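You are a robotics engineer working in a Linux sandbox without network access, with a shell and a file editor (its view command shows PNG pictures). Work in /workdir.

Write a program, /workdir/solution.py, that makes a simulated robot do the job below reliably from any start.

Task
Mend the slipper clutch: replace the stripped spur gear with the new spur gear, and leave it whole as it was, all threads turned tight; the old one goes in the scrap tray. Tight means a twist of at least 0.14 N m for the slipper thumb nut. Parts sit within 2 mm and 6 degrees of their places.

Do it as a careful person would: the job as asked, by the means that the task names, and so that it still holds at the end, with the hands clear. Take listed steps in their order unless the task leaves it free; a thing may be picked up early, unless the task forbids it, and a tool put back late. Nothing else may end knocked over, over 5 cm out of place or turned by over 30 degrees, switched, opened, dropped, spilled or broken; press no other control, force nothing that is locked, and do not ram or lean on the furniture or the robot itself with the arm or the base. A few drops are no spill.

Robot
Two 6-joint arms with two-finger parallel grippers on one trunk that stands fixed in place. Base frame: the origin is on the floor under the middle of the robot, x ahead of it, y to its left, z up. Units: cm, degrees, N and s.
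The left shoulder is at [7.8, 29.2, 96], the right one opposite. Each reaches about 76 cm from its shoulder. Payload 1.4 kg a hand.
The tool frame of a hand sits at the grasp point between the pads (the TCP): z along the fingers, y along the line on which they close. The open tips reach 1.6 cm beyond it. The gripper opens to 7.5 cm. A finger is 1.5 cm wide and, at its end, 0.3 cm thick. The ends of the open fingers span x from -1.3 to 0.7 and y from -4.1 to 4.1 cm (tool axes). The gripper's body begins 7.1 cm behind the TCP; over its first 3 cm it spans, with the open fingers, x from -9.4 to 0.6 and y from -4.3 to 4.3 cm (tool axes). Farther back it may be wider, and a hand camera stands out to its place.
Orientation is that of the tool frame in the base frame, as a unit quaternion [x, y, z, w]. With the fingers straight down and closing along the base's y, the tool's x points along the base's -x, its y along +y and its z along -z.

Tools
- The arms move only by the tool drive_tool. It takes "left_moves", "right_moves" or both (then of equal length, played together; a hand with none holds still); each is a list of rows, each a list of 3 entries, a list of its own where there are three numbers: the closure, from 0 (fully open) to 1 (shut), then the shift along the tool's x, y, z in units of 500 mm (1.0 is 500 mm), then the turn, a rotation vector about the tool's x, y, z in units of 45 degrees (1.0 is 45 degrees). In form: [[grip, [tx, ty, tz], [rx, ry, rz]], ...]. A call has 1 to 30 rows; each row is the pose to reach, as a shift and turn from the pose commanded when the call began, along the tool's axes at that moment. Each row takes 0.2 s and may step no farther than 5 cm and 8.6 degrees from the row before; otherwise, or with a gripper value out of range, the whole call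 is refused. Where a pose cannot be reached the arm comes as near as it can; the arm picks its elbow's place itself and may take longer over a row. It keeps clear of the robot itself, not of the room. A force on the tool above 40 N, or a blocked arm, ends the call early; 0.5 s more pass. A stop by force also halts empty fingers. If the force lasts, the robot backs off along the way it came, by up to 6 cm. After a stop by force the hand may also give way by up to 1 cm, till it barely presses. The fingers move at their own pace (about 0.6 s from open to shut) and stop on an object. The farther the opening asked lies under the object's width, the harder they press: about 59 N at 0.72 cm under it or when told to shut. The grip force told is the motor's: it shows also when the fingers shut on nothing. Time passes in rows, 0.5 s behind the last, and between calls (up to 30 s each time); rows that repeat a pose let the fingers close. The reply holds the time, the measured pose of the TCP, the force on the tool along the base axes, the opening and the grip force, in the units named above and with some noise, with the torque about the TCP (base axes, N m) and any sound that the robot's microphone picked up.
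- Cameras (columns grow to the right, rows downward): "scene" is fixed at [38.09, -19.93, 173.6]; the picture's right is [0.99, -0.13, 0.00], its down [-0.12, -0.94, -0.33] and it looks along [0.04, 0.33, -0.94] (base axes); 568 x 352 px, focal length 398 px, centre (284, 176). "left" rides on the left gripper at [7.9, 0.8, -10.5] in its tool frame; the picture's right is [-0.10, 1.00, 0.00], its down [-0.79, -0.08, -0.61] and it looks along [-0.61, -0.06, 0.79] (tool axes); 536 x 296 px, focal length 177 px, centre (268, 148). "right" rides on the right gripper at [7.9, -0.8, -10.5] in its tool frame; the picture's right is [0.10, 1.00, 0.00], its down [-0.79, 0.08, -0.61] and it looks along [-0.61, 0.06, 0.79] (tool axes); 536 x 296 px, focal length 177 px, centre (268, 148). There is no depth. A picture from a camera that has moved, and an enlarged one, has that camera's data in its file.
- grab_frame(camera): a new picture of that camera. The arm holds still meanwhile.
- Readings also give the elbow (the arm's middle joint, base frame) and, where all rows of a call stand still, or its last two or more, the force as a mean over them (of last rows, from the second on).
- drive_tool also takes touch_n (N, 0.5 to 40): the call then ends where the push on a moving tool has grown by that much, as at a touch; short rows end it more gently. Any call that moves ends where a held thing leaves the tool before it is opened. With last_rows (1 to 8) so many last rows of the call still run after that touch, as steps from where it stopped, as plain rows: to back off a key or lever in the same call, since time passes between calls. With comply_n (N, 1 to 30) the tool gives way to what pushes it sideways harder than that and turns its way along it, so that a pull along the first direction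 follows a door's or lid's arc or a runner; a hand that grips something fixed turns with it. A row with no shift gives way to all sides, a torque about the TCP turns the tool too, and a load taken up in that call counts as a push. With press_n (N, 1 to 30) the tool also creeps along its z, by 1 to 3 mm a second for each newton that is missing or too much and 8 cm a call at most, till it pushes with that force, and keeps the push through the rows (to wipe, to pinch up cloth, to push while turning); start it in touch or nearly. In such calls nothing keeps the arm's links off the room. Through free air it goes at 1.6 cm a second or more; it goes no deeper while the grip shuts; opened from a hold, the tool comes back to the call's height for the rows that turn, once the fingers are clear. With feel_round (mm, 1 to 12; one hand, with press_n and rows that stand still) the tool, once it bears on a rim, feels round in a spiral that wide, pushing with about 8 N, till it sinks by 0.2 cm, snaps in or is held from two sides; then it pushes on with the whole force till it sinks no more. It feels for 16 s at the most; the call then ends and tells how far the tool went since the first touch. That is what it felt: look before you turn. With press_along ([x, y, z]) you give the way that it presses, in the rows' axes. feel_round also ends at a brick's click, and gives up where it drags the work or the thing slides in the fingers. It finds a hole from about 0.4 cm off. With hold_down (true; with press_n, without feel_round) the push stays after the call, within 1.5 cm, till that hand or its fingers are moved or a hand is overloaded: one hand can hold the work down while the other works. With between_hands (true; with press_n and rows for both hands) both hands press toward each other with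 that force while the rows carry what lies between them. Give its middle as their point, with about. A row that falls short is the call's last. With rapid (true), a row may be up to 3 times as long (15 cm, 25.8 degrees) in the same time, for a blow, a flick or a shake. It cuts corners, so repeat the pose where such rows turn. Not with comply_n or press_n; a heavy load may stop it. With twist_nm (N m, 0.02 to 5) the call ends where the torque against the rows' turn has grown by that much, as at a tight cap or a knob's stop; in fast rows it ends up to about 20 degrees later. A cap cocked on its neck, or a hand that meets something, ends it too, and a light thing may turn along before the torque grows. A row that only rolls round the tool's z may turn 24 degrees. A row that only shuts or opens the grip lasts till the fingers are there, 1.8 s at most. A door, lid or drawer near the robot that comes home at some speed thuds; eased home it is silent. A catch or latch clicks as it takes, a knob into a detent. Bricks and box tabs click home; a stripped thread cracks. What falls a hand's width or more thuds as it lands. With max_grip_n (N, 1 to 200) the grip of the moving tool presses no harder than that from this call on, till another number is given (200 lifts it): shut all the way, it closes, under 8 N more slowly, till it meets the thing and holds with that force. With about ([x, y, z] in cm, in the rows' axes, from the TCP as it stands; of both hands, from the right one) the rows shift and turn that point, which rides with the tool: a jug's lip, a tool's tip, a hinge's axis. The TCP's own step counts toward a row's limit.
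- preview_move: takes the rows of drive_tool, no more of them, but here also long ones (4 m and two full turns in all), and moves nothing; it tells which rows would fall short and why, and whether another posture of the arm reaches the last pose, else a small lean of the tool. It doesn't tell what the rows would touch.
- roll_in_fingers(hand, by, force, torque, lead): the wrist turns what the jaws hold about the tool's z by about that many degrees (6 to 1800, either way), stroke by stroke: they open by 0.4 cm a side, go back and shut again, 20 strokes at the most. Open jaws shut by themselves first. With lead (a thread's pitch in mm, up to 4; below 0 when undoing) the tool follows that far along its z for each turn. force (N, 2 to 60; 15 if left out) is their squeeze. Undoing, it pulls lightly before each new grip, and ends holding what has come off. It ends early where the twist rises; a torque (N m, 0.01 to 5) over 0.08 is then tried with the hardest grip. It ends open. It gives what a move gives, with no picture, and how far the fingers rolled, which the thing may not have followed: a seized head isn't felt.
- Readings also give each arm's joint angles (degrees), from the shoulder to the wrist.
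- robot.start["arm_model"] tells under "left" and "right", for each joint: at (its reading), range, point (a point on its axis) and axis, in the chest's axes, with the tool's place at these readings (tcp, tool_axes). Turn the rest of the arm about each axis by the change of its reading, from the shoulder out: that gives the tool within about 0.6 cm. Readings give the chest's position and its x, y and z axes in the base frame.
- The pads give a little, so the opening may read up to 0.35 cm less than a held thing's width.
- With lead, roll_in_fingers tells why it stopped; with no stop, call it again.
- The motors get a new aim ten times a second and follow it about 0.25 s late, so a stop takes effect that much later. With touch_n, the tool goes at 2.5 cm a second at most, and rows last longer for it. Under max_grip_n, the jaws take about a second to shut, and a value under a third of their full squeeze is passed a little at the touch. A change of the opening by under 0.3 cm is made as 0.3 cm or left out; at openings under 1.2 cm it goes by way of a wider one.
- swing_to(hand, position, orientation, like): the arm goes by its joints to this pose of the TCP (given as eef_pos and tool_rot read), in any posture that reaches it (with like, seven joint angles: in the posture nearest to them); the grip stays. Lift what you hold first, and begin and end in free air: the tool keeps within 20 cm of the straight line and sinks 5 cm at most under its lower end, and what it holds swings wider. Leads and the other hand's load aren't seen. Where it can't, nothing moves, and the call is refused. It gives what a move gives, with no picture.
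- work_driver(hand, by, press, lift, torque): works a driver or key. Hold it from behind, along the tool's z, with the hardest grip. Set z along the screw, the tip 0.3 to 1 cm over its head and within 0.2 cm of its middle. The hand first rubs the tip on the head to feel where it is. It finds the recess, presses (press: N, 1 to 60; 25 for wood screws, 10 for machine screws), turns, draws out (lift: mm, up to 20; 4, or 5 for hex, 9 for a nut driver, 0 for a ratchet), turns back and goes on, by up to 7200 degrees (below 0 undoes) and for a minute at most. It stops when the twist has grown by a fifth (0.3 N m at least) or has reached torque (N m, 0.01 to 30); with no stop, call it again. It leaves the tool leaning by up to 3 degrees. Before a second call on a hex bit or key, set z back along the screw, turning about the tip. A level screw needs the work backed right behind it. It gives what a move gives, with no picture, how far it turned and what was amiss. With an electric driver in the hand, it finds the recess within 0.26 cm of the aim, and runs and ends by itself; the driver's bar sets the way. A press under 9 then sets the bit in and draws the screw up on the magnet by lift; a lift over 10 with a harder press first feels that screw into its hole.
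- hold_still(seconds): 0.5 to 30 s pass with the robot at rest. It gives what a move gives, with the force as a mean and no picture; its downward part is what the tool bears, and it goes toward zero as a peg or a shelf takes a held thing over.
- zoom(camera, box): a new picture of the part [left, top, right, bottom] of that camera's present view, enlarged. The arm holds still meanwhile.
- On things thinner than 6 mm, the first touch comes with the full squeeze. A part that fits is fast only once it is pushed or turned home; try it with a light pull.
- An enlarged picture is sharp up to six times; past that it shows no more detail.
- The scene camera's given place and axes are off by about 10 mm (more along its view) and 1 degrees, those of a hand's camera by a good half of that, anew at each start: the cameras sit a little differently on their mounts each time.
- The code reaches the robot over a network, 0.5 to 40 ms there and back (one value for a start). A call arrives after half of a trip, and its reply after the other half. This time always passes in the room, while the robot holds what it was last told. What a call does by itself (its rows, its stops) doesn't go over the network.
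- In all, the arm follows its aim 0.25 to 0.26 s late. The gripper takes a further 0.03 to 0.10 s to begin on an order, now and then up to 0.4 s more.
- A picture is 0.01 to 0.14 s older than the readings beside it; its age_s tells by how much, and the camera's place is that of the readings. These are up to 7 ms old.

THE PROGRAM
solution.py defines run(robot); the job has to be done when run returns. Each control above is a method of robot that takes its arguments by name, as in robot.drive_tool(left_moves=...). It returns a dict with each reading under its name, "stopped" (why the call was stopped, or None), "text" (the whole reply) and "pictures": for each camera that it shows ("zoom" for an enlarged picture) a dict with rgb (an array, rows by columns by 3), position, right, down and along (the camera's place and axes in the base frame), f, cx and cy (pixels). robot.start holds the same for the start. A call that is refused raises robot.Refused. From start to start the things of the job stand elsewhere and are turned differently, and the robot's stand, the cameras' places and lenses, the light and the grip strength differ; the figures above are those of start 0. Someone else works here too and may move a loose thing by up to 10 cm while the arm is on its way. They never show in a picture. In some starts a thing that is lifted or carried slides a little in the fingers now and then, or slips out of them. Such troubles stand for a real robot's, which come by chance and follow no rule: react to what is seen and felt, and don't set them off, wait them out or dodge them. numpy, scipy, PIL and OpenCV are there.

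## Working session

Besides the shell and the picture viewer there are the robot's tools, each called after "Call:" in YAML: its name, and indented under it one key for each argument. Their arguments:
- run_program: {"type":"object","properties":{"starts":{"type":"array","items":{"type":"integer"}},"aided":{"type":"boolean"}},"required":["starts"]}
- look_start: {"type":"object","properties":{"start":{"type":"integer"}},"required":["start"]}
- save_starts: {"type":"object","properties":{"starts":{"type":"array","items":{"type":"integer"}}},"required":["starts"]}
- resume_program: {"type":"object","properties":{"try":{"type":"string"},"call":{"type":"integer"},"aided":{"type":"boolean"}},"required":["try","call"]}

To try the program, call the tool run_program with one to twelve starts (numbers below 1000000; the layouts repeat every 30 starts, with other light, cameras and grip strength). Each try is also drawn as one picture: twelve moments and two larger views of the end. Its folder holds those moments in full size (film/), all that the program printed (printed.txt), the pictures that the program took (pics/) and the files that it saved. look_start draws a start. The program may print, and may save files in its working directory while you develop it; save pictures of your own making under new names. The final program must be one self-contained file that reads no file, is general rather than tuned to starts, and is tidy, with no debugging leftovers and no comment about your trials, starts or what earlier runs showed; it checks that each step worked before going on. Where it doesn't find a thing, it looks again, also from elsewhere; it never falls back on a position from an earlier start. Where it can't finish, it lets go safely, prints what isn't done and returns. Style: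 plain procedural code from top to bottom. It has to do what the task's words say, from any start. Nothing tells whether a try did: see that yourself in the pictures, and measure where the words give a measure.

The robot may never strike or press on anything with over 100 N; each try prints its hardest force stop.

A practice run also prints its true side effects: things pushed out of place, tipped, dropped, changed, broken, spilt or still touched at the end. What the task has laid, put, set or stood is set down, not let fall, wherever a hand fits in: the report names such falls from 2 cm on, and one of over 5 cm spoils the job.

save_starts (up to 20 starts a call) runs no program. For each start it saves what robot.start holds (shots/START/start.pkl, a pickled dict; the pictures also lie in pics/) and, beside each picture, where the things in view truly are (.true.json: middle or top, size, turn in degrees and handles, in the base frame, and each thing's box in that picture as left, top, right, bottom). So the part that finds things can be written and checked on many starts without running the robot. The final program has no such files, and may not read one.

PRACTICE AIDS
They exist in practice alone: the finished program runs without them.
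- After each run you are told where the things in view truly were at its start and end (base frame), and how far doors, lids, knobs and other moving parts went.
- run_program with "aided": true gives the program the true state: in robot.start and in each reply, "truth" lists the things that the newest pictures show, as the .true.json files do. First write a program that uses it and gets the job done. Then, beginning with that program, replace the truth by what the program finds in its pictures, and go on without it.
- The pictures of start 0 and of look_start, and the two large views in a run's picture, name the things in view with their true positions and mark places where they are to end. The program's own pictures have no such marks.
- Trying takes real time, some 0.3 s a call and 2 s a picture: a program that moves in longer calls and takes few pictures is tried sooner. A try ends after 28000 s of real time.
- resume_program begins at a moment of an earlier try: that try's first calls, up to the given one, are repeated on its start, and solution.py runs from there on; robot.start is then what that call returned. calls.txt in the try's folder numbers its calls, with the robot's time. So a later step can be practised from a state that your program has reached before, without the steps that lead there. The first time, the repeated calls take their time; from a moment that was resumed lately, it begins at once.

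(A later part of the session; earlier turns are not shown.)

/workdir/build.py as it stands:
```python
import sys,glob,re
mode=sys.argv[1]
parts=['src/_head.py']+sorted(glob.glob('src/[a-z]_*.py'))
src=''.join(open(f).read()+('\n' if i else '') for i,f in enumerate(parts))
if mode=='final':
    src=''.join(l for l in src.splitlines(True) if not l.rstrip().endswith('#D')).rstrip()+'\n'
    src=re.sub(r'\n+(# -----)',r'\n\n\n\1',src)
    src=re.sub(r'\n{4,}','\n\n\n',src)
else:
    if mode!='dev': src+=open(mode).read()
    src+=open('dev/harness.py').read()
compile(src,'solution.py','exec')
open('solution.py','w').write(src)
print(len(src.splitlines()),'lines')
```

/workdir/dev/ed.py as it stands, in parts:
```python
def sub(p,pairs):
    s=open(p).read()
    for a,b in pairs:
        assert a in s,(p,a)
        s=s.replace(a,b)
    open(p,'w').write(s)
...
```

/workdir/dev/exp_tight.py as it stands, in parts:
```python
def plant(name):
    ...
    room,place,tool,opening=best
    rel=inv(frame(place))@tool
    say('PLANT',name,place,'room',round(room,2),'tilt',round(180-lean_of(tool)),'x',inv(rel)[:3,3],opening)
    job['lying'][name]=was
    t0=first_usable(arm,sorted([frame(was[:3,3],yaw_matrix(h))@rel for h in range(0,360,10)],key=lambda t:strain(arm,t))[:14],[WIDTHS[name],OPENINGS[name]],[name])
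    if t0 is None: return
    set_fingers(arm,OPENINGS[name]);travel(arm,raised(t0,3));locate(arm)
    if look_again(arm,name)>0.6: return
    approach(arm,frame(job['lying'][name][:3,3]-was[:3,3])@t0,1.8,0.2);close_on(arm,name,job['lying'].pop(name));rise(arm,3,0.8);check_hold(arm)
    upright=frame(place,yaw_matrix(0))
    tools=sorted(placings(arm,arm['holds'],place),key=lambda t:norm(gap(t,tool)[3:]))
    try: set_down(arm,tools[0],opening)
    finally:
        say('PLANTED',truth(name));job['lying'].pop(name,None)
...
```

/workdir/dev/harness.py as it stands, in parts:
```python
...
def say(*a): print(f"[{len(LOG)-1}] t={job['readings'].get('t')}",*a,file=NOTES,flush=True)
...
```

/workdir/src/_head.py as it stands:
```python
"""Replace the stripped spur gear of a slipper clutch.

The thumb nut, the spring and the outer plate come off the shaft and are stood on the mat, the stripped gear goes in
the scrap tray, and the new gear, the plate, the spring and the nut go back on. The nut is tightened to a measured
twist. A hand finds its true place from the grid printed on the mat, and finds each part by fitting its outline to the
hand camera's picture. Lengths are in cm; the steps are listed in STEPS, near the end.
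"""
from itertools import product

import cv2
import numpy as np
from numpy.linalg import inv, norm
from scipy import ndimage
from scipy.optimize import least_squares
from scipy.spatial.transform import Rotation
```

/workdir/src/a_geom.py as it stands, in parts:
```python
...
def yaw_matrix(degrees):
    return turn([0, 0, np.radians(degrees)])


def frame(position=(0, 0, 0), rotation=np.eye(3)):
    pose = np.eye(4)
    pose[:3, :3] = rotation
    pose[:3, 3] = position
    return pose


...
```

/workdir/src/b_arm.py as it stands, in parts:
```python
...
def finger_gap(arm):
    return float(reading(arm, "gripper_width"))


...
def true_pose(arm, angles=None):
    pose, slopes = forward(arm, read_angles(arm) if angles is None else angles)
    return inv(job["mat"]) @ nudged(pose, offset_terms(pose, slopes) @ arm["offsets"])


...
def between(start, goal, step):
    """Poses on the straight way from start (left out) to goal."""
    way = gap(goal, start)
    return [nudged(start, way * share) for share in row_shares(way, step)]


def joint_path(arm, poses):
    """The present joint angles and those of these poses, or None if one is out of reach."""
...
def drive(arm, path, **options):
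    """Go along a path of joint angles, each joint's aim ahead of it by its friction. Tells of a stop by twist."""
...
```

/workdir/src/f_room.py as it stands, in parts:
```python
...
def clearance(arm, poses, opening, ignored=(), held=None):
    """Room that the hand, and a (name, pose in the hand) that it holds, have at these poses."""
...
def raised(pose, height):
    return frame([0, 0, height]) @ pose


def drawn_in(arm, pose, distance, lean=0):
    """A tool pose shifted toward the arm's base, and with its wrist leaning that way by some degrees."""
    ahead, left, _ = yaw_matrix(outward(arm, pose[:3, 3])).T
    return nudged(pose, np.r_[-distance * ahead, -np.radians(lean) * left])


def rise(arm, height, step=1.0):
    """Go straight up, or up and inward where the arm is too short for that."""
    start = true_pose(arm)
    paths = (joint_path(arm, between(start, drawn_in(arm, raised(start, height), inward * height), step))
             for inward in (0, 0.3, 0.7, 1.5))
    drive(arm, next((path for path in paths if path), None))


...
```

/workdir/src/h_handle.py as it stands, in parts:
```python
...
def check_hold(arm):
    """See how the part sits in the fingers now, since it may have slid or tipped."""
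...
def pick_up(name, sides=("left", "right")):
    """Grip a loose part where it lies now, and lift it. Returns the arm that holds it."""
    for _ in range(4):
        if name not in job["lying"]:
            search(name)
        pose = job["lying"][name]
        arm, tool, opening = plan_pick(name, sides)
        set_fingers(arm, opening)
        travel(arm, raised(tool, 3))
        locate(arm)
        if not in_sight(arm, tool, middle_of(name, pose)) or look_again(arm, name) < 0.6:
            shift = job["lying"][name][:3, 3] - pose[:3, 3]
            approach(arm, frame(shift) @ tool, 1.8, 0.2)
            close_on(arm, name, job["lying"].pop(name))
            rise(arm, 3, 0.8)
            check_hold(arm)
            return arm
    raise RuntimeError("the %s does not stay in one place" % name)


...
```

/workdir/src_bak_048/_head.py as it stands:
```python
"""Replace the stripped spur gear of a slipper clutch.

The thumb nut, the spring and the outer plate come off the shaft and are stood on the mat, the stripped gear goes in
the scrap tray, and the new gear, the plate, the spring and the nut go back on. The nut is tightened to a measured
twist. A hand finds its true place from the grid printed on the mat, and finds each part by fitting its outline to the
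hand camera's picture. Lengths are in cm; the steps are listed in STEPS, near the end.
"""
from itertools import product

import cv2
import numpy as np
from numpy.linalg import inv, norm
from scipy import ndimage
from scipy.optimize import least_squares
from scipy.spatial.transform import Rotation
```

```bash
cd /workdir && cat src/b_arm.py src/j_run.py
```

```text
# ---------------------------------------------------------------- the arms
# Poses are true tool poses in the mat frame: origin in the middle of the mat's top, x from the
# gearbox toward the motor, z up. The motors read a little off; the offset is learnt from pictures.

JOINTS = [0, 1, 3, 4, 5, 6]
FRICTION = np.radians([0.3, 0.9, 0.55, 0.62, 0.55, 0.33])
DROOP = np.radians([0, 0.2, 0.05, 0.1, 0, 0])
FULL_OPENING = 7.5
DOUBTS = np.r_[[0.03] * 6, [0.02] * 4, [0.5] * 3, [0.02] * 3, [2.0] * 3, 0.01, 0.01, 0.06]
PLAY = np.radians([0.18, 0.05, 0.05, 0.08, 0.1, 0.1])

job = {}


def call(name, **arguments):
    reply = getattr(job["robot"], name)(**arguments)
    job["readings"].update(reply)
    return reply


def reading(arm, name):
    return np.array(job["readings"][arm["side"] + "_" + name], float)


def finger_gap(arm):
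    return float(reading(arm, "gripper_width"))


def read_pose(arm):
    return frame(reading(arm, "eef_pos"), Rotation.from_quat(reading(arm, "tool_rot")).as_matrix())


def read_angles(arm):
    return solve_angles(arm, read_pose(arm), np.radians(reading(arm, "joint angles")[JOINTS]), 0)[0]


def forget_offsets(arm):
    arm.update(offsets=np.zeros(len(DOUBTS) + 6), spread=np.diag(np.r_[DOUBTS, PLAY] ** 2))


def make_arm(side):
    start = job["robot"].start
    model = start["arm_model"][side]
    chest = frame(start["chest position"], np.array(start["chest axes"], float).T)
    u, _, vt = np.linalg.svd(np.array(model["tool_axes"], float).T)
    arm = {"side": side, "axes": unit(np.array(model["axis"], float)[JOINTS]) @ chest[:3, :3].T,
           "points": carry(chest, np.array(model["point"])[JOINTS]), "zero": np.radians(model["at"])[JOINTS],
           "limits": np.radians(model["range"])[JOINTS].T, "tool": chest @ frame(model["tcp"], u @ vt),
           "opening": FULL_OPENING, "holds": None, "calibrated": False}
    forget_offsets(arm)
    arm["aim"] = read_angles(arm)
    arm["lens"] = make_view(start["pictures"][side])
    arm["eye"] = arm["mount"] = inv(read_pose(arm)) @ arm["lens"]["claimed"]
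    arm["cast"] = colour_cast(arm)
    return arm


def forward(arm, angles):
    """The tool pose that the motors read at these joint angles, and its change with each joint."""
    link, axes, points = frame(), [], []
    for axis, point, change in zip(arm["axes"], arm["points"], angles - arm["zero"]):
        axes.append(link[:3, :3] @ axis)
        points.append(carry(link, point))
        rotation = turn(axis * change)
        link = link @ frame(point - rotation @ point, rotation)
    pose = link @ arm["tool"]
    return pose, np.hstack([np.cross(axes, pose[:3, 3] - points), axes]).T


def offset_terms(pose, slopes):
    """How joint offsets, sag, the hand's seat, the mat's place and joint play shift the tool."""
    terms = np.zeros((6, len(DOUBTS) + 6))
    terms[:, :6] = terms[:, 22:] = slopes
    terms[:, 6:10] = slopes[:, 1:5] * slopes[2, 1:5] / 30
    terms[:3, 10:13] = terms[3:, 13:16] = pose[:3, :3]
    terms[:, 16:22] = np.eye(6)
    terms[:3, 19:22] = np.cross(np.eye(3), pose[:3, 3] - job["mat"][:3, 3]).T
    return terms


def true_pose(arm, angles=None):
    pose, slopes = forward(arm, read_angles(arm) if angles is None else angles)
    return inv(job["mat"]) @ nudged(pose, offset_terms(pose, slopes) @ arm["offsets"])


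def learn_offsets(arm, seen):
    """Kalman update of the offsets with a tool pose that a picture gave."""
    pose, slopes = forward(arm, read_angles(arm))
    terms, spread = offset_terms(pose, slopes), arm["spread"]
    spread[22:], spread[:, 22:] = 0, 0
    spread += np.diag(np.r_[0.01 * DOUBTS, PLAY] ** 2)
    arm["offsets"][22:] = 0
    noise = np.diag(np.r_[[0.015] * 3, [0.001] * 3] ** 2)
    gain = spread @ terms.T @ inv(terms @ spread @ terms.T + noise)
    arm["offsets"] += gain @ (gap(job["mat"] @ seen, pose) - terms @ arm["offsets"])
    arm["spread"] = spread - gain @ terms @ spread


def solve_angles(arm, goal, angles, corrected=1):
    """Joint angles for a pose in the base frame, and whether they reach it."""
    for _ in range(25):
        pose, slopes = forward(arm, angles)
        miss = gap(goal, nudged(pose, offset_terms(pose, slopes) @ arm["offsets"]) if corrected else pose)
        if norm(miss[:3]) + 20 * norm(miss[3:]) < 0.003:
            return angles, True
        step = np.linalg.solve(slopes.T @ slopes + 1e-5 * np.eye(6), slopes.T @ miss)
        angles = angles + step * min(1, 0.4 / np.abs(step).max())
    return angles, False


def joint_room(arm, angles):
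    """Degrees left to the nearest joint limit."""
    return np.degrees(min((angles - arm["limits"][0]).min(), (arm["limits"][1] - angles).min()))


def hand_pose(place, heading, tilt):
    """Fingers down and closing level, leaning forward by tilt along this heading."""
    return frame(place, yaw_matrix(heading) @ turn([0, -np.radians(tilt), 0]) @ np.diag([-1.0, 1, -1]))


def row_shares(way, step):
    """How far along a way each row goes, slowly at both ends."""
    count = int(np.ceil(max(norm(way[:3]) / step, np.degrees(norm(way[3:])) / 5.5, 1)))
    shares = np.array([0.4] + [1.0] * count + [0.4]) if count > 1 else np.ones(2)
    return np.cumsum(shares) / shares.sum()


def between(start, goal, step):
    """Poses on the straight way from start (left out) to goal."""
    way = gap(goal, start)
    return [nudged(start, way * share) for share in row_shares(way, step)]


def joint_path(arm, poses):
    """The present joint angles and those of these poses, or None if one is out of reach."""
    path = [read_angles(arm)]
    for pose in poses:
        angles, reached = solve_angles(arm, job["mat"] @ pose, path[-1])
        if not reached or joint_room(arm, angles) < min(0.7, joint_room(arm, path[0]) - 0.3):
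            return None
        path.append(angles)
    return path


def tool_row(arm, step):
    return [1 - arm["opening"] / FULL_OPENING, (step[:3, 3] / 50).tolist(),
            (np.degrees(turn_vector(step[:3, :3])) / 45).tolist()]


def send(arm, aims, **options):
    """Play rows of joint angles as tool rows, in as many calls as it takes. Tells why they were stopped."""
    rows = [arm["aim"]]
    for aim in aims:
        way = gap(forward(arm, aim)[0], forward(arm, rows[-1])[0])
        # A nearly straight elbow has to move slowly and be given time to settle, or the hand swings on after it.
        elbow_step = np.radians(np.interp(np.degrees(min(aim[2], rows[-1][2])), [28, 40, 52], [0.7, 1.5, 4.5]))
        steps = max(norm(way[:3]) / 4.6, np.degrees(norm(way[3:])) / 8.2, abs(aim[2] - rows[-1][2]) / elbow_step)
        rows += list(np.linspace(rows[-1], aim, int(steps) + 2)[1:])
    rows += [rows[-1]] * (4 if np.degrees(rows[-1][2]) < 38 else 0)
    for first in range(1, len(rows), 30):
        origin = inv(forward(arm, arm["aim"])[0])
        moves = [tool_row(arm, origin @ forward(arm, aim)[0]) for aim in rows[first:first + 30]]
        reply = call("drive_tool", **{arm["side"] + "_moves": moves}, **options)
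        arm["aim"] = rows[first:first + 30][-1]
        stopped = reply["stopped"] or next((key for key in reply if "out of reach" in key), None)
        if stopped:
            say("STOPPED", stopped) if "torque" not in stopped else None  #D
            arm["aim"] = read_angles(arm)
            return stopped
    return None


def check_stop(arm, stopped):
    """Raise a setback if the held part has left the fingers or the move was cut short."""
    if arm["holds"] and abs(finger_gap(arm) - WIDTHS[arm["holds"][0]]) > 0.4:
        job["missing"], arm["holds"] = arm["holds"][0], None
        raise RuntimeError("the %s slipped out of the fingers" % job["missing"])
    if stopped:
        raise RuntimeError("the %s arm was stopped: %s" % (arm["side"], stopped))


def drive(arm, path, **options):
    """Go along a path of joint angles, each joint's aim ahead of it by its friction. Tells of a stop by twist."""
    if path is None:
        raise RuntimeError("the %s arm cannot reach where it has to go" % arm["side"])
    lead, aims = np.clip(arm["aim"] + DROOP - path[0], -FRICTION, FRICTION), []
    for before, angles in zip(path, path[1:]):
        lead = np.clip(lead + 30 * (angles - before), -FRICTION, FRICTION)
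        aims.append(np.clip(angles + lead - DROOP, arm["limits"][0] + 0.002, arm["limits"][1] - 0.002))
    stopped = send(arm, aims, **options)
    job.setdefault("moves", []).append((arm["side"], path, aims, read_angles(arm), stopped))  #D
    check_stop(arm, None if "twist_nm" in options else stopped)
    return stopped


def move(arm, goal, step=2.5):
    drive(arm, joint_path(arm, between(true_pose(arm), goal, step)))


def relax(arm):
    """Aim at where the joints are, so that none of them is about to slip."""
    check_stop(arm, send(arm, [read_angles(arm) - DROOP]))


def reset_aim(arm):
    """Rows go from the commanded pose, which is not known after a stop. In free air, command the present pose."""
    angles = read_angles(arm) - DROOP
    pose = forward(arm, angles)[0]
    try:
        call("swing_to", hand=arm["side"], position=pose[:3, 3].tolist(), like=reading(arm, "joint angles").tolist(),
             orientation=Rotation.from_matrix(pose[:3, :3]).as_quat().tolist())
        say("reset", norm(read_pose(arm)[:3, 3] - pose[:3, 3]).round(2), job["readings"]["stopped"])  #D
        arm["aim"] = angles
    except job["robot"].Refused as refusal:
        say("RESET REFUSED", refusal)  #D
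        print("The %s arm keeps its aim: %s" % (arm["side"], refusal))


def set_fingers(arm, opening, **options):
    arm["opening"] = float(np.clip(opening, 0, FULL_OPENING))
    send(arm, [arm["aim"]], **options)

# ---------------------------------------------------------------- the job

def holder(name):
    return next((job[side] for side in ("left", "right") if job[side]["holds"] and job[side]["holds"][0] == name), None)


def look_for_missing():
    """A part that slipped out of the fingers, or is not found on the table, may be on the shaft."""
    name = job["missing"]
    if name in SEATS and all(SEATS[other] < SEATS[name] for other in job["stack"] if other != name):
        arm = take_turn("left")
        travel(arm, over_shaft(seat(name) @ shaft_grip(arm, name, (15, 22, 30))))
        check_stack(arm, name)
    job["missing"] = None


def remove(name):
    """Take a part off the shaft and stand it on the mat."""
    if name in job["stack"] and not holder(name):
        if name == "nut":
            undo_nut()
        else:
            take_off(name)
    if holder(name):
        park(holder(name))
    elif name not in job["lying"]:
        search(name)


def scrap(name):
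    """Take the stripped gear off the shaft and lay it in the tray, if need be with a new grip or the other hand."""
    arm = job["left"]
    if name in job["stack"] and not holder(name):
        take_off(name, (tray_tilt(arm, name), 22, 15))
    arm = holder(name) or pick_up(name)
    for sides in (("left", "right"), ("right", "left"), None):
        if put_in_tray(arm) or not sides:
            break
        park(arm, sides[0])
        arm = pick_up(name, sides)
    if holder(name) or not in_tray(job["lying"][name]):
        raise RuntimeError("the %s is not in the tray" % name)


def fit(name):
    """Put a part on the shaft; the nut is screwed tight."""
    arm = job["left"]
    if name != "nut" and seat(name)[2, 3] != SEATS[name]:
        take_off(name)
    if name not in job["stack"]:
        if (holder(name) or pick_up(name)) is not arm:
            park(job["right"])
            pick_up(name, ["left"])
        put_on(arm)
    if name == "nut":
        screw_down(arm)
        return
    arm["holds"] = None
    set_fingers(arm, OPENINGS[name])
    move(arm, over_shaft(true_pose(arm)), 0.8)
    if check_stack(arm, name) != SEATS[name]:
        job["missing"] = name
        raise RuntimeError("the %s is not on its seat" % name)


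STEPS = [(survey, None, "find the transmission and the new gear"),
         (remove, "nut", "take off the thumb nut"), (remove, "spring", "take off the spring"),
         (remove, "plate", "take off the outer plate"), (scrap, "old gear", "put the stripped gear in the scrap tray"),
         (fit, "new gear", "put on the new gear"), (fit, "plate", "put the outer plate back"),
         (fit, "spring", "put the spring back"), (fit, "nut", "screw the thumb nut tight")]


def back_off():
    """After a setback: open empty fingers and rise clear of the work."""
    arm = job[job["working"]]
    if not arm["holds"] and arm["opening"] == 0:
        set_fingers(arm, max(finger_gap(arm) + 1.5, 3.6))
    tool = true_pose(arm)
    at_shaft = norm((carry(tool, [0, 0, 1.6]) - job["shaft"])[:2]) < 3
    height = SHAFT_TIP + 3.5 - tool[2, 3] if at_shaft else 5.5 - tool[2, 3]
    if height > 0.5:
        rise(arm, height, 0.8)
    if arm["holds"]:
        job["stack"].pop(arm["holds"][0], None)
    reset_aim(arm)


def persist(step, name):
    """Do a step, going at it again after each setback, then also from other sides. Tells whether it got done."""
    for attempt, sidestep in enumerate((0, 0, 25, -25, 0, 40, -40)):
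        job["sidestep"] = sidestep
        try:
            if attempt:
                back_off()
                look_for_missing()
            step(name)
            return True
        except (RuntimeError, ValueError, job["robot"].Refused) as setback:
            print("Setback:", setback)
            say("SETBACK", setback, truth(name or "tray"))  #D
    return False


def clear_hands(_):
    """Stand down whatever is still held, and take the working arm away."""
    arm = job[job["working"]]
    back_off()
    if arm["holds"]:
        park(arm)
    travel(arm, rest_pose(arm))


def run(robot):
    job.update({"robot": robot, "readings": dict(robot.start), "mat": frame([0, 0, MAT_HEIGHT]), "lying": {},
                "shaft": SHAFT, "stack": {name: SEATS[name] for name in ("old gear", "plate", "spring", "nut")},
                "working": "left", "missing": None})
    job.update(left=make_arm("left"), right=make_arm("right"))
    for number, (step, name, words) in enumerate(STEPS):
        say("=====", words)  #D
        if not persist(step, name):
            print("Not done:", "; ".join(words for _, _, words in STEPS[number:]))
            break
    persist(clear_hands, None)
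```

```bash
cd /workdir && cp -r src src_bak_050 && cat dev/ed.py && python3 - <<'EOF'
import sys; sys.path.insert(0,'dev')
from ed import sub
sub('src/f_room.py',[('''    """Go straight up, or up and inward where the arm is too short for that."""
    start = true_pose(arm)
    paths = (joint_path(arm, between(start, drawn_in(arm, raised(start, height), inward * height), step))
             for inward in (0, 0.3, 0.7, 1.5))
    drive(arm, next((path for path in paths if path), None))
''','''    """Go straight up; where the arm is too short for that, the hand leans, or comes inward as well."""
    start = true_pose(arm)
    eases = height * np.array([(0, 0), (0, 1), (0, 2.5), (0.3, 1), (0.3, 0), (0.7, 0), (1.5, 0)])
    paths = (joint_path(arm, between(start, drawn_in(arm, raised(start, height), *ease), step)) for ease in eases)
    drive(arm, next((path for path in paths if path), None))


def edge_away(arm):
    """Shift a held part away from what stands close beside it, lest it catches under an overhang."""
    start = true_pose(arm)
    options = [start] + [frame(0.7 * yaw_matrix(heading)[:, 0]) @ start for heading in range(0, 360, 30)]
    rooms = [min(clearance(arm, [pose], finger_gap(arm), held=arm["holds"]), 0.6) for pose in options]
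    say("edge", round(rooms[0], 2), round(max(rooms), 2)) if rooms[0] < 0.6 else None  #D
    for number in np.argsort(np.negative(rooms)):
        path = rooms[number] > rooms[0] + 0.1 and joint_path(arm, between(start, options[number], 0.5))
        if path:
            drive(arm, path)
            return
''')])
sub('src/h_handle.py',[('''            rise(arm, 3, 0.8)
            check_hold(arm)
            return arm
''','''            rise(arm, 3, 0.8)
            check_hold(arm)
            edge_away(arm)
            return arm
''')])
EOF
grep -n "rise(" src/*.py; cat src/i_clutch.py
```

```text
def sub(p,pairs):
    s=open(p).read()
    for a,b in pairs:
        assert a in s,(p,a)
        s=s.replace(a,b)
    open(p,'w').write(s)
def cut(p,a,b,new):
    s=open(p).read();i=s.index(a);j=s.index(b,i) if b else len(s)
    open(p,'w').write(s[:i]+new+s[j:])
src/f_room.py:141:def rise(arm, height, step=1.0):
src/h_handle.py:144:            rise(arm, 3, 0.8)
src/h_handle.py:169:    rise(arm, 3)
src/i_clutch.py:85:    rise(arm, SHAFT_TIP + 1.2 - held_part(arm)[2, 3], 0.6)
src/i_clutch.py:210:        rise(arm, 1.5, 0.6)
src/j_run.py:83:        rise(arm, height, 0.8)

# ---------------------------------------------------------------- work on the shaft
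# job["stack"] holds the parts on the shaft, from below, with their heights; job["shaft"] is the foot of its axis.

SEATING_TWIST, LEAST_TWIST, AIMED_TWIST = 0.17, 0.18, 0.27
SPINNING_GRIP, FULL_GRIP = 24, 200
DEGREES_PER_CM = 3600
WRIST = np.array([0, 0, 0, 1, 1, 0])


def seat(name):
    """The pose of a part on the shaft: where it is, or else where it comes to rest."""
    return frame(job["shaft"] + [0, 0, job["stack"].get(name, LOOSE_NUT_SEAT if name == "nut" else SEATS[name])])


def stacked(without=None):
    return [("shaft", frame(job["shaft"]))] + [(name, seat(name)) for name in job["stack"] if name != without]


def shaft_view(arm, height):
    locate(arm)
    distance = norm(job["shaft"] + [0, 0, height] - carry(true_pose(arm), arm["eye"][:3, 3]))
    return close_view(arm, job["shaft"] + [0, 0, height], np.clip(distance / 4.2, 2, 6))


def fit_on_shaft(arm, view, name, height):
    """Where the shaft, or a part that is taken to be at this height on it, shows in a view, or None."""
    others = [thing for thing in stacked() if thing[0] != name]
    others += [(arm["holds"][0], held_part(arm))] if arm["holds"] else []
    pose, share = fit_resting(view, name, job["shaft"] + [0, 0, height], 40, others)
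    say("on shaft", name, pose[:3, 3], round(share, 2), truth(name))  #D
    return pose[:3, 3] if share > 0.33 else None


def find_shaft(arm, view, doubted=None):
    """Measure where the shaft stands, by itself or by a wide part that is known to be on it."""
    for name in ("plate", "new gear", "old gear", "shaft"):
        if name == "shaft" or name in job["stack"] and name != doubted:
            place = fit_on_shaft(arm, view, name, job["stack"].get(name, 0))
            if place is not None and norm(place[:2] - job["shaft"][:2]) < 1.5:
                job["shaft"] = place * [1, 1, 0]
                return
    arm["calibrated"] = bool(arm["holds"])
    raise RuntimeError("the shaft is not where it was")


def check_stack(arm, name):
    """Look whether, and how high, a part sits on the shaft. Notes its height and returns it, or None."""
    view, expected = shaft_view(arm, 8.8), seat(name)[2, 3]
    job["stack"][name] = expected
    find_shaft(arm, view, name)
    eye = view["pose"][:3, 3]
    for height in (expected, SEATS[name], THREAD_FOOT):
        place = fit_on_shaft(arm, view, name, height)
        if place is not None:
            sight = place - eye
            place = eye + sight * np.dot((job["shaft"] - eye)[:2], sight[:2]) / np.dot(sight[:2], sight[:2])
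            say("height", name, round(place[2] - expected, 2), round(norm((place - job["shaft"])[:2]), 2))  #D
            if norm((place - job["shaft"])[:2]) < 0.2 and abs(place[2] - height) < 0.5:
                levels = (height, SEATS[name], place[2])
                job["stack"][name] = next(level for level in levels if abs(level - place[2]) < 0.2)
                return job["stack"][name]
    del job["stack"][name]
    job["missing"] = name
    return None


def over_shaft(tool):
    """A tool pose at the shaft, raised until the fingertips are well over its end."""
    return raised(tool, SHAFT_TIP + 1.8 - carry(tool, [0, 0, 1.6])[2])


def shaft_grip(arm, name, tilts):
    """The tool's pose in the frame of a part on the shaft. There is room under a gear's rim for a deeper grip."""
    tools = [raised(tool, -0.4 if "gear" in name else 0) for tool in grips(arm, name, seat(name), tilts)]
    tool = first_usable(arm, tools, [WIDTHS[name], OPENINGS[name]], ["clutch"], lift=SHAFT_TIP + 1.8 - SEATS[name])
    if tool is None:
        raise RuntimeError("the left hand cannot get at the %s" % name)
    return inv(seat(name)) @ tool


def lift_off(arm):
    """Draw the held part up over the shaft's end."""
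    name = arm["holds"][0]
    rise(arm, SHAFT_TIP + 1.2 - held_part(arm)[2, 3], 0.6)
    del job["stack"][name]
    check_hold(arm)


def take_off(name, tilts=(15, 22, 30)):
    """Lift the topmost part off the shaft."""
    arm = take_turn("left")
    grip = shaft_grip(arm, name, tilts)
    set_fingers(arm, OPENINGS[name])
    travel(arm, over_shaft(seat(name) @ grip))
    if check_stack(arm, name) is None:
        raise RuntimeError("the %s is not on the shaft" % name)
    approach(arm, seat(name) @ grip, 1.5, 0.2)
    close_on(arm, name, seat(name), stacked(name))
    lift_off(arm)


def lowering_angles(arm, goal):
    """Joint angles that bring the held part's foot to this point by the shoulder and the wrist alone."""
    angles, foot, moving = read_angles(arm), arm["holds"][1][:3, 3], [1, 3, 4]
    for _ in range(3):
        here = carry(true_pose(arm, angles), foot)
        slopes = [(carry(true_pose(arm, angles + 1e-3 * axis), foot) - here) / 1e-3 for axis in np.eye(6)[moving]]
        angles[moving] += np.linalg.solve(np.transpose(slopes), goal - here)
    return angles


def line_up(arm, goal):
    """Trim the wrist, run-up by run-up, until the shoulder alone will lower the held part onto this point."""
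    lead, seen = FRICTION.copy(), False
    for _ in range(20):
        wanted = lowering_angles(arm, goal)
        off = WRIST * np.abs(wanted - read_angles(arm)) > 0.0032
        say("line", (wanted - read_angles(arm))[3:5] * 18, seen)  #D
        if off.any():
            aim = np.where(off, wanted + lead - DROOP, arm["aim"])
            back = aim - off * (2 * FRICTION + 0.016)
            check_stop(arm, send(arm, [back, back, aim, aim]))
            lead += 0.3 * off * (wanted - read_angles(arm))
        elif seen:
            return True
        else:
            locate(arm)
        seen = not off.any()
    return False


def plunge(arm, goal, depth):
    """Lower the held part by the shoulder alone; no other joint can then slip and lead it astray."""
    resting = np.where(WRIST, read_angles(arm) - DROOP, arm["aim"])
    low = resting.copy()
    low[1] = lowering_angles(arm, goal - [0, 0, depth])[1] + FRICTION[1] - DROOP[1]
    check_stop(arm, send(arm, np.linspace(resting, low, 6)))


def rub(arm, goal):
    """Circle the wrist a little, so that a bore that rests on the shaft's rim finds its way."""
    middle = np.where(WRIST, lowering_angles(arm, goal) - DROOP, arm["aim"])
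    aims = [middle + (FRICTION + 0.002 * (1 + angle / np.pi)) * [0, 0, 0, np.cos(angle), np.sin(angle), 0]
            for angle in np.arange(24) * np.pi / 4]
    check_stop(arm, send(arm, aims + [middle]))


def has_entered(arm):
    name = arm["holds"][0]
    locate(arm)
    check_hold(arm)
    say("plunge", held_part(arm)[:3, 3] - job["shaft"] - [0, 0, SHAFT_TIP], reading(arm, "wrist_force"), truth(name))  #D
    return held_part(arm)[2, 3] < SHAFT_TIP - min(0.3, 0.55 * (SHAFT_TIP - seat(name)[2, 3]))


def slide_down(arm, tool):
    """Lower the held part along the shaft to this tool pose, rubbing it loose if it catches on the way."""
    name = arm["holds"][0]
    job["stack"][name] = seat(name)[2, 3]
    for depth, slack in ((0.15, 0.12), (0.3, 0.12), (0.4, 0.3), (0.5, 0.3)):
        if true_pose(arm)[2, 3] > tool[2, 3] + slack:
            if depth > 0.3:
                locate(arm)
                rub(arm, job["shaft"] + [0, 0, held_part(arm)[2, 3]])
                say("unjam", held_part(arm)[:3, 3], truth(name))  #D
            move(arm, raised(tool, -depth), 0.4)
    relax(arm)


def shaft_placing(arm):
    """How the held part is best turned on the shaft, or None if it sits too badly in the hand."""
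    name, hold = arm["holds"]
    tool = first_usable(arm, placings(arm, arm["holds"], seat(name)[:3, 3]), [WIDTHS[name], OPENINGS[name]],
                        ["clutch"], lift=SHAFT_TIP + 2.6 - SEATS[name])
    return None if tool is None else (tool @ hold)[:3, :3]


def put_on(arm):
    """Bring the held part's bore over the shaft's end and slide it down to its seat; the fingers keep hold."""
    name = arm["holds"][0]

    def tool_at(height):
        return frame(job["shaft"] + [0, 0, height], upright) @ inv(arm["holds"][1])

    for _ in range(4):
        upright, hold = shaft_placing(arm), arm["holds"][1]
        if upright is None:
            break
        travel(arm, tool_at(SHAFT_TIP + 2.6))
        view = shaft_view(arm, 9.5)
        check_hold(arm)
        find_shaft(arm, view)
        if norm(gap(arm["holds"][1], hold)[3:]) > 0.1 and lean_of(held_part(arm)) > 5:
            continue
        move(arm, tool_at(SHAFT_TIP + 0.55), 0.45)
        relax(arm)
        locate(arm)
        mouth = job["shaft"] + yaw_matrix(outward(arm, job["shaft"])) @ [-0.02, 0, SHAFT_TIP - 0.05]
        if not line_up(arm, mouth):
            continue
        plunge(arm, mouth, 0.7)
        entered = has_entered(arm)
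        if not entered:
            rub(arm, mouth)
        if entered or has_entered(arm):
            slide_down(arm, tool_at(seat(name)[2, 3]))
            say("seated", name, held_part(arm)[:3, 3], truth(name), truth("trans"))  #D
            return
        rise(arm, 1.5, 0.6)
    park(arm)
    raise RuntimeError("the %s does not go on the shaft as it is held" % name)


# ---------------------------------------------------------------- turning the nut

def plan_strokes(arm):
    """The headings between which the hand can swing about the shaft, and its tilt."""
    middle = outward(arm, job["shaft"])
    for half, tilt in ((72, 15), (72, 20), (60, 15), (60, 22), (48, 25), (36, 25)):
        tools = [seat("nut") @ grip_pose("nut", middle + swing, tilt) for swing in np.linspace(-half, half, 7)]
        way = tools + [over_shaft(tools[0]), over_shaft(tools[-1])]
        if reaches(arm, way) and clearance(arm, way, OPENINGS["nut"], ["clutch"]) > 0.8 and body_allows(arm, tools):
            return middle - half, middle + half, tilt
    raise RuntimeError("the left hand cannot swing about the nut")


def heading_of(arm):
    return wrap(bearing(true_pose(arm)[:, 1]) - 90, 360)


def swing(arm, centre, end, tilt, step=7.5, **options):
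    """Swing the hand about the nut's axis to this heading, shifting to this centre on the way."""
    start, begin = true_pose(arm), heading_of(arm)
    offset = start[:3, 3] - (frame(centre) @ grip_pose("nut", begin, tilt))[:3, 3]
    shares = np.cumsum([0.5] + [1] * int(abs(end - begin) / step) + [0.5])
    poses = [frame(centre + offset * (1 - share)) @ grip_pose("nut", begin + share * (end - begin), tilt)
             for share in shares / shares[-1]]
    stopped = drive(arm, joint_path(arm, poses), **options)
    return heading_of(arm) - begin, stopped


def nut_centre(arm, tilt):
    """The point of the nut's axis about which the hand now stands."""
    return true_pose(arm)[:3, 3] - grip_pose("nut", heading_of(arm), tilt)[:3, 3]


def swing_back(arm, height, end, tilt, trim):
    """Swing the open fingers back for the next stroke; the trim learns by how much they miss."""
    centre = job["shaft"] + [0, 0, height]
    set_fingers(arm, OPENINGS["nut"])
    swing(arm, centre + trim, end, tilt)
    miss = centre - nut_centre(arm, tilt)
    trim[:] = np.clip(trim + 0.6 * miss, -0.6, 0.6)
    say("back", miss, truth("nut"), truth("trans"))  #D


def grip_nut(arm, force):
    set_fingers(arm, 0, max_grip_n=force)
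    if abs(finger_gap(arm) - WIDTHS["nut"]) > 0.3:
        raise RuntimeError("the fingers missed the nut")


def stroke(arm, end, tilt, press, **options):
    """Turn the gripped nut to this heading, following its thread."""
    height = nut_centre(arm, tilt)[2] + (end - heading_of(arm)) / DEGREES_PER_CM - press
    return swing(arm, job["shaft"] + [0, 0, height], end, tilt, **options)


def come_to_nut(arm, heading, tilt):
    grip = grip_pose("nut", heading, tilt)
    set_fingers(arm, OPENINGS["nut"])
    travel(arm, over_shaft(seat("nut") @ grip))
    if check_stack(arm, "nut") is None:
        raise RuntimeError("the nut is not on the shaft")
    approach(arm, raised(seat("nut") @ grip, -0.1), 1.5, 0.25)


def comes_off(arm):
    """Pull lightly at the held nut. Tells whether it rises and leaves the plate behind; if not, lets it down again."""
    find_shaft(arm, shaft_view(arm, 8.8))
    start, place = true_pose(arm), job["shaft"]
    move(arm, raised(start, 0.8), 0.4)
    find_shaft(arm, shaft_view(arm, 8.8))
    risen, dragged = true_pose(arm)[2, 3] - start[2, 3], norm(job["shaft"] - place)
    say("pull", round(risen, 2), round(dragged, 2), reading(arm, "wrist_force"), truth("nut"), truth("trans"))  #D
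    if risen > 0.25 and dragged < 0.4 * risen:
        return True
    job["shaft"] = place
    move(arm, raised(start, -0.15), 0.4)
    return False


def undo_nut():
    """Turn the nut anticlockwise, stroke by stroke, and lift it off without letting go once it is loose."""
    arm = take_turn("left")
    first, last, tilt = plan_strokes(arm)
    come_to_nut(arm, first, tilt)
    trim, force = np.zeros(3), FULL_GRIP
    while job["stack"]["nut"] < LAST_THREAD - 0.003:
        grip_nut(arm, force)
        end = min(last, first + (LAST_THREAD - job["stack"]["nut"]) * DEGREES_PER_CM)
        job["stack"]["nut"] += stroke(arm, end, tilt, 0.05)[0] / DEGREES_PER_CM
        force = SPINNING_GRIP
        swing_back(arm, job["stack"]["nut"] - 0.15, first, tilt, trim)
    for _ in range(12):
        grip_nut(arm, CARRYING_GRIP)
        angle, _ = stroke(arm, last, tilt, 0.05)
        job["stack"]["nut"] = min(job["stack"]["nut"] + angle / DEGREES_PER_CM, LOOSE_NUT_SEAT)
        close_on(arm, "nut", seat("nut"), stacked("nut"))
        if comes_off(arm):
            lift_off(arm)
            return
        arm["holds"] = None
        swing_back(arm, job["stack"]["nut"] - 0.15, first, tilt, trim)
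    raise RuntimeError("the nut does not come off")


def tighten(arm, end, tilt, idle):
    """Turn the gripped nut on in small steps while its twist grows. Returns the highest twist that was felt."""
    twists, highest = [0.0] * 4, 0.0
    for _ in range(45):
        if highest >= AIMED_TWIST or np.mean(twists[-4:]) < highest - 0.1 or heading_of(arm) < end + 4:
            break
        stroke(arm, heading_of(arm) - 4, tilt, 0.05)
        twists.append(reading(arm, "torque")[2] - idle)
        highest = max(highest, np.mean(twists[-4:]))
    say("tighten", round(idle, 2), np.array(twists[4:]), truth("nut"), truth("trans"))  #D
    return highest


def screw_down(arm):
    """Turn the nut clockwise until it bears on the spring, then tighten it to a measured twist."""
    first, last, tilt = plan_strokes(arm)
    if not arm["holds"]:
        come_to_nut(arm, last, tilt)
    arm["holds"] = None
    trim, idles, bears, twist = np.zeros(3), [0.06], False, 0
    if abs(180 - lean_of(true_pose(arm)) - tilt) > 7:
        swing_back(arm, job["stack"]["nut"] - 0.1, last, tilt, trim)
    turned = DEGREES_PER_CM * (LOOSE_NUT_SEAT - job["stack"]["nut"])
    for _ in range(int(3600 / (last - first))):
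        if bears:
            grip_nut(arm, FULL_GRIP)
            twist = tighten(arm, first, tilt, np.median(idles))
            bears = twist > LEAST_TWIST / 2
            if twist > LEAST_TWIST:
                break
        else:
            grip_nut(arm, SPINNING_GRIP if turned < 1500 else CARRYING_GRIP)
            angle, stopped = stroke(arm, first, tilt, 0.2 if turned < 700 else 0.05, twist_nm=SEATING_TWIST)
            say("stroke", round(turned - angle), bool(stopped), reading(arm, "torque")[2], truth("nut"))  #D
            turned, bears = turned - angle, stopped or turned > 2600
            idles += [] if stopped else [reading(arm, "torque")[2]]
        job["stack"]["nut"] = max(LOOSE_NUT_SEAT - turned / DEGREES_PER_CM, SEATS["nut"])
        swing_back(arm, job["stack"]["nut"] - 0.1, last, tilt, trim)
    set_fingers(arm, OPENINGS["nut"])
    move(arm, over_shaft(true_pose(arm)), 1.0)
    job["stack"]["nut"] = SEATS["nut"]
    if check_stack(arm, "nut") != SEATS["nut"] or twist <= LEAST_TWIST:
        raise RuntimeError("the nut is not tight on its seat")
    print("The nut holds against a twist of %.2f N m." % twist)
```

```bash
cd /workdir && python3 build.py dev/exp_tight.py && sed -i 's/rise(arm,3,0.8);check_hold(arm)$/rise(arm,3,0.8);check_hold(arm);edge_away(arm)/' dev/exp_tight.py && python3 build.py dev/exp_tight.py && python3 -c "import ast;ast.parse(open('solution.py').read())" && cat dev/brief.sh
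```

```text
2095 lines
2095 lines
#!/bin/bash
# brief.sh run...: the unusual lines of the notes
for r in "$@"; do echo "--- $r"; grep -E 'SETBACK|STOPPED|REFUSED|crept|sink|approach [12]|Traceback|Error|locate .* None|tighten|preview|mat \[|  File' $r/notes.txt | cut -c1-${W:-200} | awk '/locate/{n++;next}{print}END{print "blind locates:",n+0}'; 
awk '/ hold /{for(i=1;i<=NF;i++){if($i=="slid")s=$(i+1); if($i=="tipped"){t=$(i+1);sh=$(i+2)}} if(s>0.09||t>5||sh<0.5)print}' $r/notes.txt | cut -c1-200; echo "plunges: $(grep -c plunge $r/notes.txt)"; done
```

Call:
run_program:
  starts: [300,302,303,306,308,311]
  aided: true

```text
start 300: the program ran to its end; ended at 648 s after 585 calls; force stops 0; side effects: none; picture: runs/051_start300/film.png
truly, at the start (base frame, cm): new spur gear middle [44.3, -4.8, 77.0], turned -91.0 degrees; outer slipper plate middle [45.0, 13.2, 84.5], turned -45.0 degrees; slipper thumb nut middle [45.0, 13.2, 86.9], turned -45.0 degrees; stripped spur gear middle [45.0, 13.2, 83.5], turned -45.0 degrees; scrap tray top [57.1, 4.0, 77.0], turned -45.0 degrees; transmission middle [43.3, 14.9, 81.9], turned -45.0 degrees; repair board middle [44.3, 12.5, 76.2], turned -45.0 degrees; scrap tray middle [57.1, 4.0, 77.8], turned -45.0 degrees; slipper leaflet middle [65.8, 34.5, 88.3], turned -56.0 degrees
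truly, at the end (base frame, cm): new spur gear middle [45.1, 13.2, 83.5], turned -72.0 degrees; outer slipper plate middle [50.2, 7.1, 78.2], turned -71.0 degrees; slipper spring middle [35.1, 11.1, 77.2], turned -51.0 degrees; slipper thumb nut middle [43.7, 25.9, 77.1], turned -6.0 degrees; stripped spur gear middle [56.3, 4.3, 77.4], turned -5.0 degrees; scrap tray top [57.1, 4.0, 77.0], turned -45.0 degrees; transmission middle [43.3, 14.9, 81.9], turned -45.0 degrees; repair board middle [44.3, 12.5, 76.2], turned -45.0 degrees
Setback: the plate is not where it was
Setback: the plate is nowhere to be seen
Setback: the plate is nowhere to be seen
Setback: the plate is nowhere to be seen
Setback: the plate is nowhere to be seen
Setback: the plate is nowhere to be seen
Setback: the plate is nowhere to be seen
Setback: the plate is nowhere to be seen
Not done: put the outer plate back; plant; put the spring back; plant; screw the thumb nut tight

start 302: the program ran to its end; ended at 861 s after 531 calls; force stops 0; side effects: none; picture: runs/051_start302/film.png
truly, at the start (base frame, cm): new spur gear middle [47.9, 12.0, 77.0], turned 145.0 degrees; outer slipper plate middle [52.1, 20.3, 84.5], turned -45.0 degrees; slipper thumb nut middle [52.1, 20.3, 86.9], turned -45.0 degrees; stripped spur gear middle [52.1, 20.3, 83.5], turned -45.0 degrees; scrap tray top [64.1, 11.1, 77.0], turned -45.0 degrees; transmission middle [50.4, 22.0, 81.9], turned -45.0 degrees; repair board middle [51.4, 19.6, 76.2], turned -45.0 degrees; scrap tray middle [64.1, 11.1, 77.8], turned -45.0 degrees
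truly, at the end (base frame, cm): new spur gear middle [52.2, 20.3, 83.5], turned 159.0 degrees; outer slipper plate middle [52.2, 20.3, 84.5], turned -42.0 degrees; slipper spring middle [52.2, 20.3, 85.7], turned -91.0 degrees; slipper thumb nut middle [52.1, 20.3, 86.9], turned -80.0 degrees; stripped spur gear middle [63.8, 11.0, 77.4], turned -15.0 degrees; scrap tray top [64.2, 11.1, 77.0], turned -45.0 degrees; transmission middle [50.4, 22.0, 81.9], turned -45.0 degrees; repair board middle [51.4, 19.6, 76.2], turned -45.0 degrees
Setback: the plate is not where it was
Setback: the spring is not where it was
Setback: the left arm cannot reach where it has to go
Setback: the nut is not where it was
The nut holds against a twist of 0.28 N m.

start 303: the program ran to its end; ended at 889 s after 575 calls; force stops 0; side effects: none; picture: runs/051_start303/film.png
truly, at the start (base frame, cm): new spur gear middle [31.5, 10.0, 77.0], turned -51.0 degrees; outer slipper plate middle [41.5, 16.8, 84.5], turned -45.0 degrees; slipper thumb nut middle [41.5, 16.8, 86.9], turned -45.0 degrees; stripped spur gear middle [41.5, 16.8, 83.5], turned -45.0 degrees; scrap tray top [53.5, 7.6, 77.0], turned -45.0 degrees; transmission middle [39.8, 18.5, 81.9], turned -45.0 degrees; repair board middle [40.8, 16.1, 76.2], turned -45.0 degrees; slipper leaflet middle [62.9, 37.4, 88.3], turned -52.0 degrees; scrap tray middle [53.5, 7.6, 77.8], turned -45.0 degrees
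truly, at the end (base frame, cm): new spur gear middle [41.5, 16.8, 83.5], turned -49.0 degrees; outer slipper plate middle [41.5, 16.8, 84.5], turned -60.0 degrees; slipper spring middle [41.5, 16.7, 85.7], turned -26.0 degrees; slipper thumb nut middle [41.5, 16.8, 86.9], turned -31.0 degrees; stripped spur gear middle [53.4, 7.5, 77.4], turned -35.0 degrees; scrap tray top [53.5, 7.6, 77.0], turned -45.0 degrees; transmission middle [39.8, 18.5, 81.9], turned -45.0 degrees; repair board middle [40.8, 16.0, 76.2], turned -45.0 degrees; slipper leaflet middle [62.9, 37.4, 88.3], turned -52.0 degrees
Setback: the spring is not where it was
The nut holds against a twist of 0.28 N m.

start 306: the program ran to its end; ended at 1250 s after 825 calls; force stops 1, the hardest at 40 N; side effects: none; picture: runs/051_start306/film.png
truly, at the start (base frame, cm): new spur gear middle [39.4, -6.9, 77.0], turned -72.0 degrees; outer slipper plate middle [45.0, 6.2, 84.5], turned -45.0 degrees; slipper thumb nut middle [45.0, 6.2, 86.9], turned -45.0 degrees; stripped spur gear middle [45.0, 6.2, 83.5], turned -45.0 degrees; scrap tray top [57.1, -3.0, 77.0], turned -45.0 degrees; transmission middle [43.3, 7.9, 81.9], turned -45.0 degrees; repair board middle [44.3, 5.4, 76.2], turned -45.0 degrees; scrap tray middle [57.1, -3.0, 77.8], turned -45.0 degrees; slipper leaflet middle [71.1, 22.4, 88.3], turned -50.0 degrees
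truly, at the end (base frame, cm): new spur gear middle [45.1, 6.1, 83.5], turned -78.0 degrees; outer slipper plate middle [45.1, 6.1, 84.5], turned -48.0 degrees; slipper spring middle [45.1, 6.1, 85.7], turned -28.0 degrees; slipper thumb nut middle [45.1, 6.1, 86.9], turned -19.0 degrees; stripped spur gear middle [57.2, -3.2, 77.4], turned -70.0 degrees; scrap tray top [57.1, -3.1, 77.0], turned -45.0 degrees; transmission middle [43.4, 7.9, 82.0], turned -45.0 degrees; repair board middle [44.3, 5.4, 76.2], turned -45.0 degrees
Setback: the fingers missed the plate
Setback: the fingers missed the new gear
Setback: the fingers missed the new gear
Setback: the fingers missed the new gear
Setback: the fingers missed the new gear
Setback: the plate slipped out of the fingers
Setback: the left arm cannot reach where it has to go
Setback: the fingers missed the plate
Setback: the fingers missed the plate
Setback: the spring is not where it was
Setback: the left arm cannot reach where it has to go
Setback: the nut is not where it was
Setback: the left arm was stopped: stopped in row 26 (left hand): the force on the tool passed its limit at 40 N (the readings are from after the stop); the commanded pose is now the measured one
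Setback: the nut does not go on the shaft as it is held
The nut holds against a twist of 0.28 N m.

start 308: the program ran to its end; ended at 838 s after 508 calls; force stops 0; side effects: none; picture: runs/051_start308/film.png
truly, at the start (base frame, cm): inner slipper plate middle [52.1, 13.2, 82.7], turned -45.0 degrees; new spur gear middle [46.0, -0.7, 76.9], turned -140.0 degrees; outer slipper plate middle [52.1, 13.2, 84.5], turned -45.0 degrees; slipper thumb nut middle [52.1, 13.2, 86.9], turned -45.0 degrees; stripped spur gear middle [52.1, 13.2, 83.5], turned -45.0 degrees; scrap tray top [64.1, 4.0, 77.0], turned -45.0 degrees; transmission middle [50.4, 14.9, 81.9], turned -45.0 degrees; repair board middle [51.4, 12.5, 76.2], turned -45.0 degrees; scrap tray middle [64.1, 4.0, 77.8], turned -45.0 degrees
truly, at the end (base frame, cm): new spur gear middle [52.1, 13.2, 83.5], turned -68.0 degrees; outer slipper plate middle [52.1, 13.2, 84.5], turned -52.0 degrees; slipper spring middle [52.1, 13.2, 85.7], turned -35.0 degrees; slipper thumb nut middle [52.1, 13.2, 86.9], turned -65.0 degrees; stripped spur gear middle [63.8, 3.9, 77.4], turned -36.0 degrees; scrap tray top [64.1, 4.0, 77.0], turned -45.0 degrees; transmission middle [50.4, 14.9, 81.9], turned -45.0 degrees; repair board middle [51.4, 12.5, 76.2], turned -45.0 degrees
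Setback: the plate is not where it was
Setback: the left arm cannot reach where it has to go
Setback: the left arm cannot reach where it has to go
The nut holds against a twist of 0.28 N m.

start 311: the program ran to its end; ended at 894 s after 542 calls; force stops 0; side effects: none; picture: runs/051_start311/film.png
truly, at the start (base frame, cm): new spur gear middle [42.6, -2.9, 77.0], turned 66.0 degrees; outer slipper plate middle [45.0, 13.2, 84.5], turned -45.0 degrees; slipper thumb nut middle [45.0, 13.2, 86.9], turned -45.0 degrees; stripped spur gear middle [45.0, 13.2, 83.5], turned -45.0 degrees; scrap tray top [57.1, 4.0, 77.0], turned -45.0 degrees; transmission middle [43.3, 14.9, 81.9], turned -45.0 degrees; repair board middle [44.3, 12.5, 76.2], turned -45.0 degrees; scrap tray middle [57.1, 4.0, 77.8], turned -45.0 degrees; slipper leaflet middle [62.1, 39.3, 88.3], turned -62.0 degrees
truly, at the end (base frame, cm): new spur gear middle [45.0, 13.2, 83.5], turned 89.0 degrees; outer slipper plate middle [45.0, 13.2, 84.5], turned -47.0 degrees; slipper spring middle [45.0, 13.2, 85.7], turned 108.0 degrees; slipper thumb nut middle [45.1, 13.2, 86.9], turned -62.0 degrees; stripped spur gear middle [57.0, 4.0, 77.4], turned -15.0 degrees; scrap tray top [57.1, 4.0, 77.0], turned -45.0 degrees; transmission middle [43.4, 15.0, 81.9], turned -45.0 degrees; repair board middle [44.3, 12.5, 76.2], turned -45.0 degrees; slipper leaflet middle [62.1, 39.3, 88.3], turned -62.0 degrees
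Setback: the nut is not where it was
The nut holds against a twist of 0.20 N m.
```

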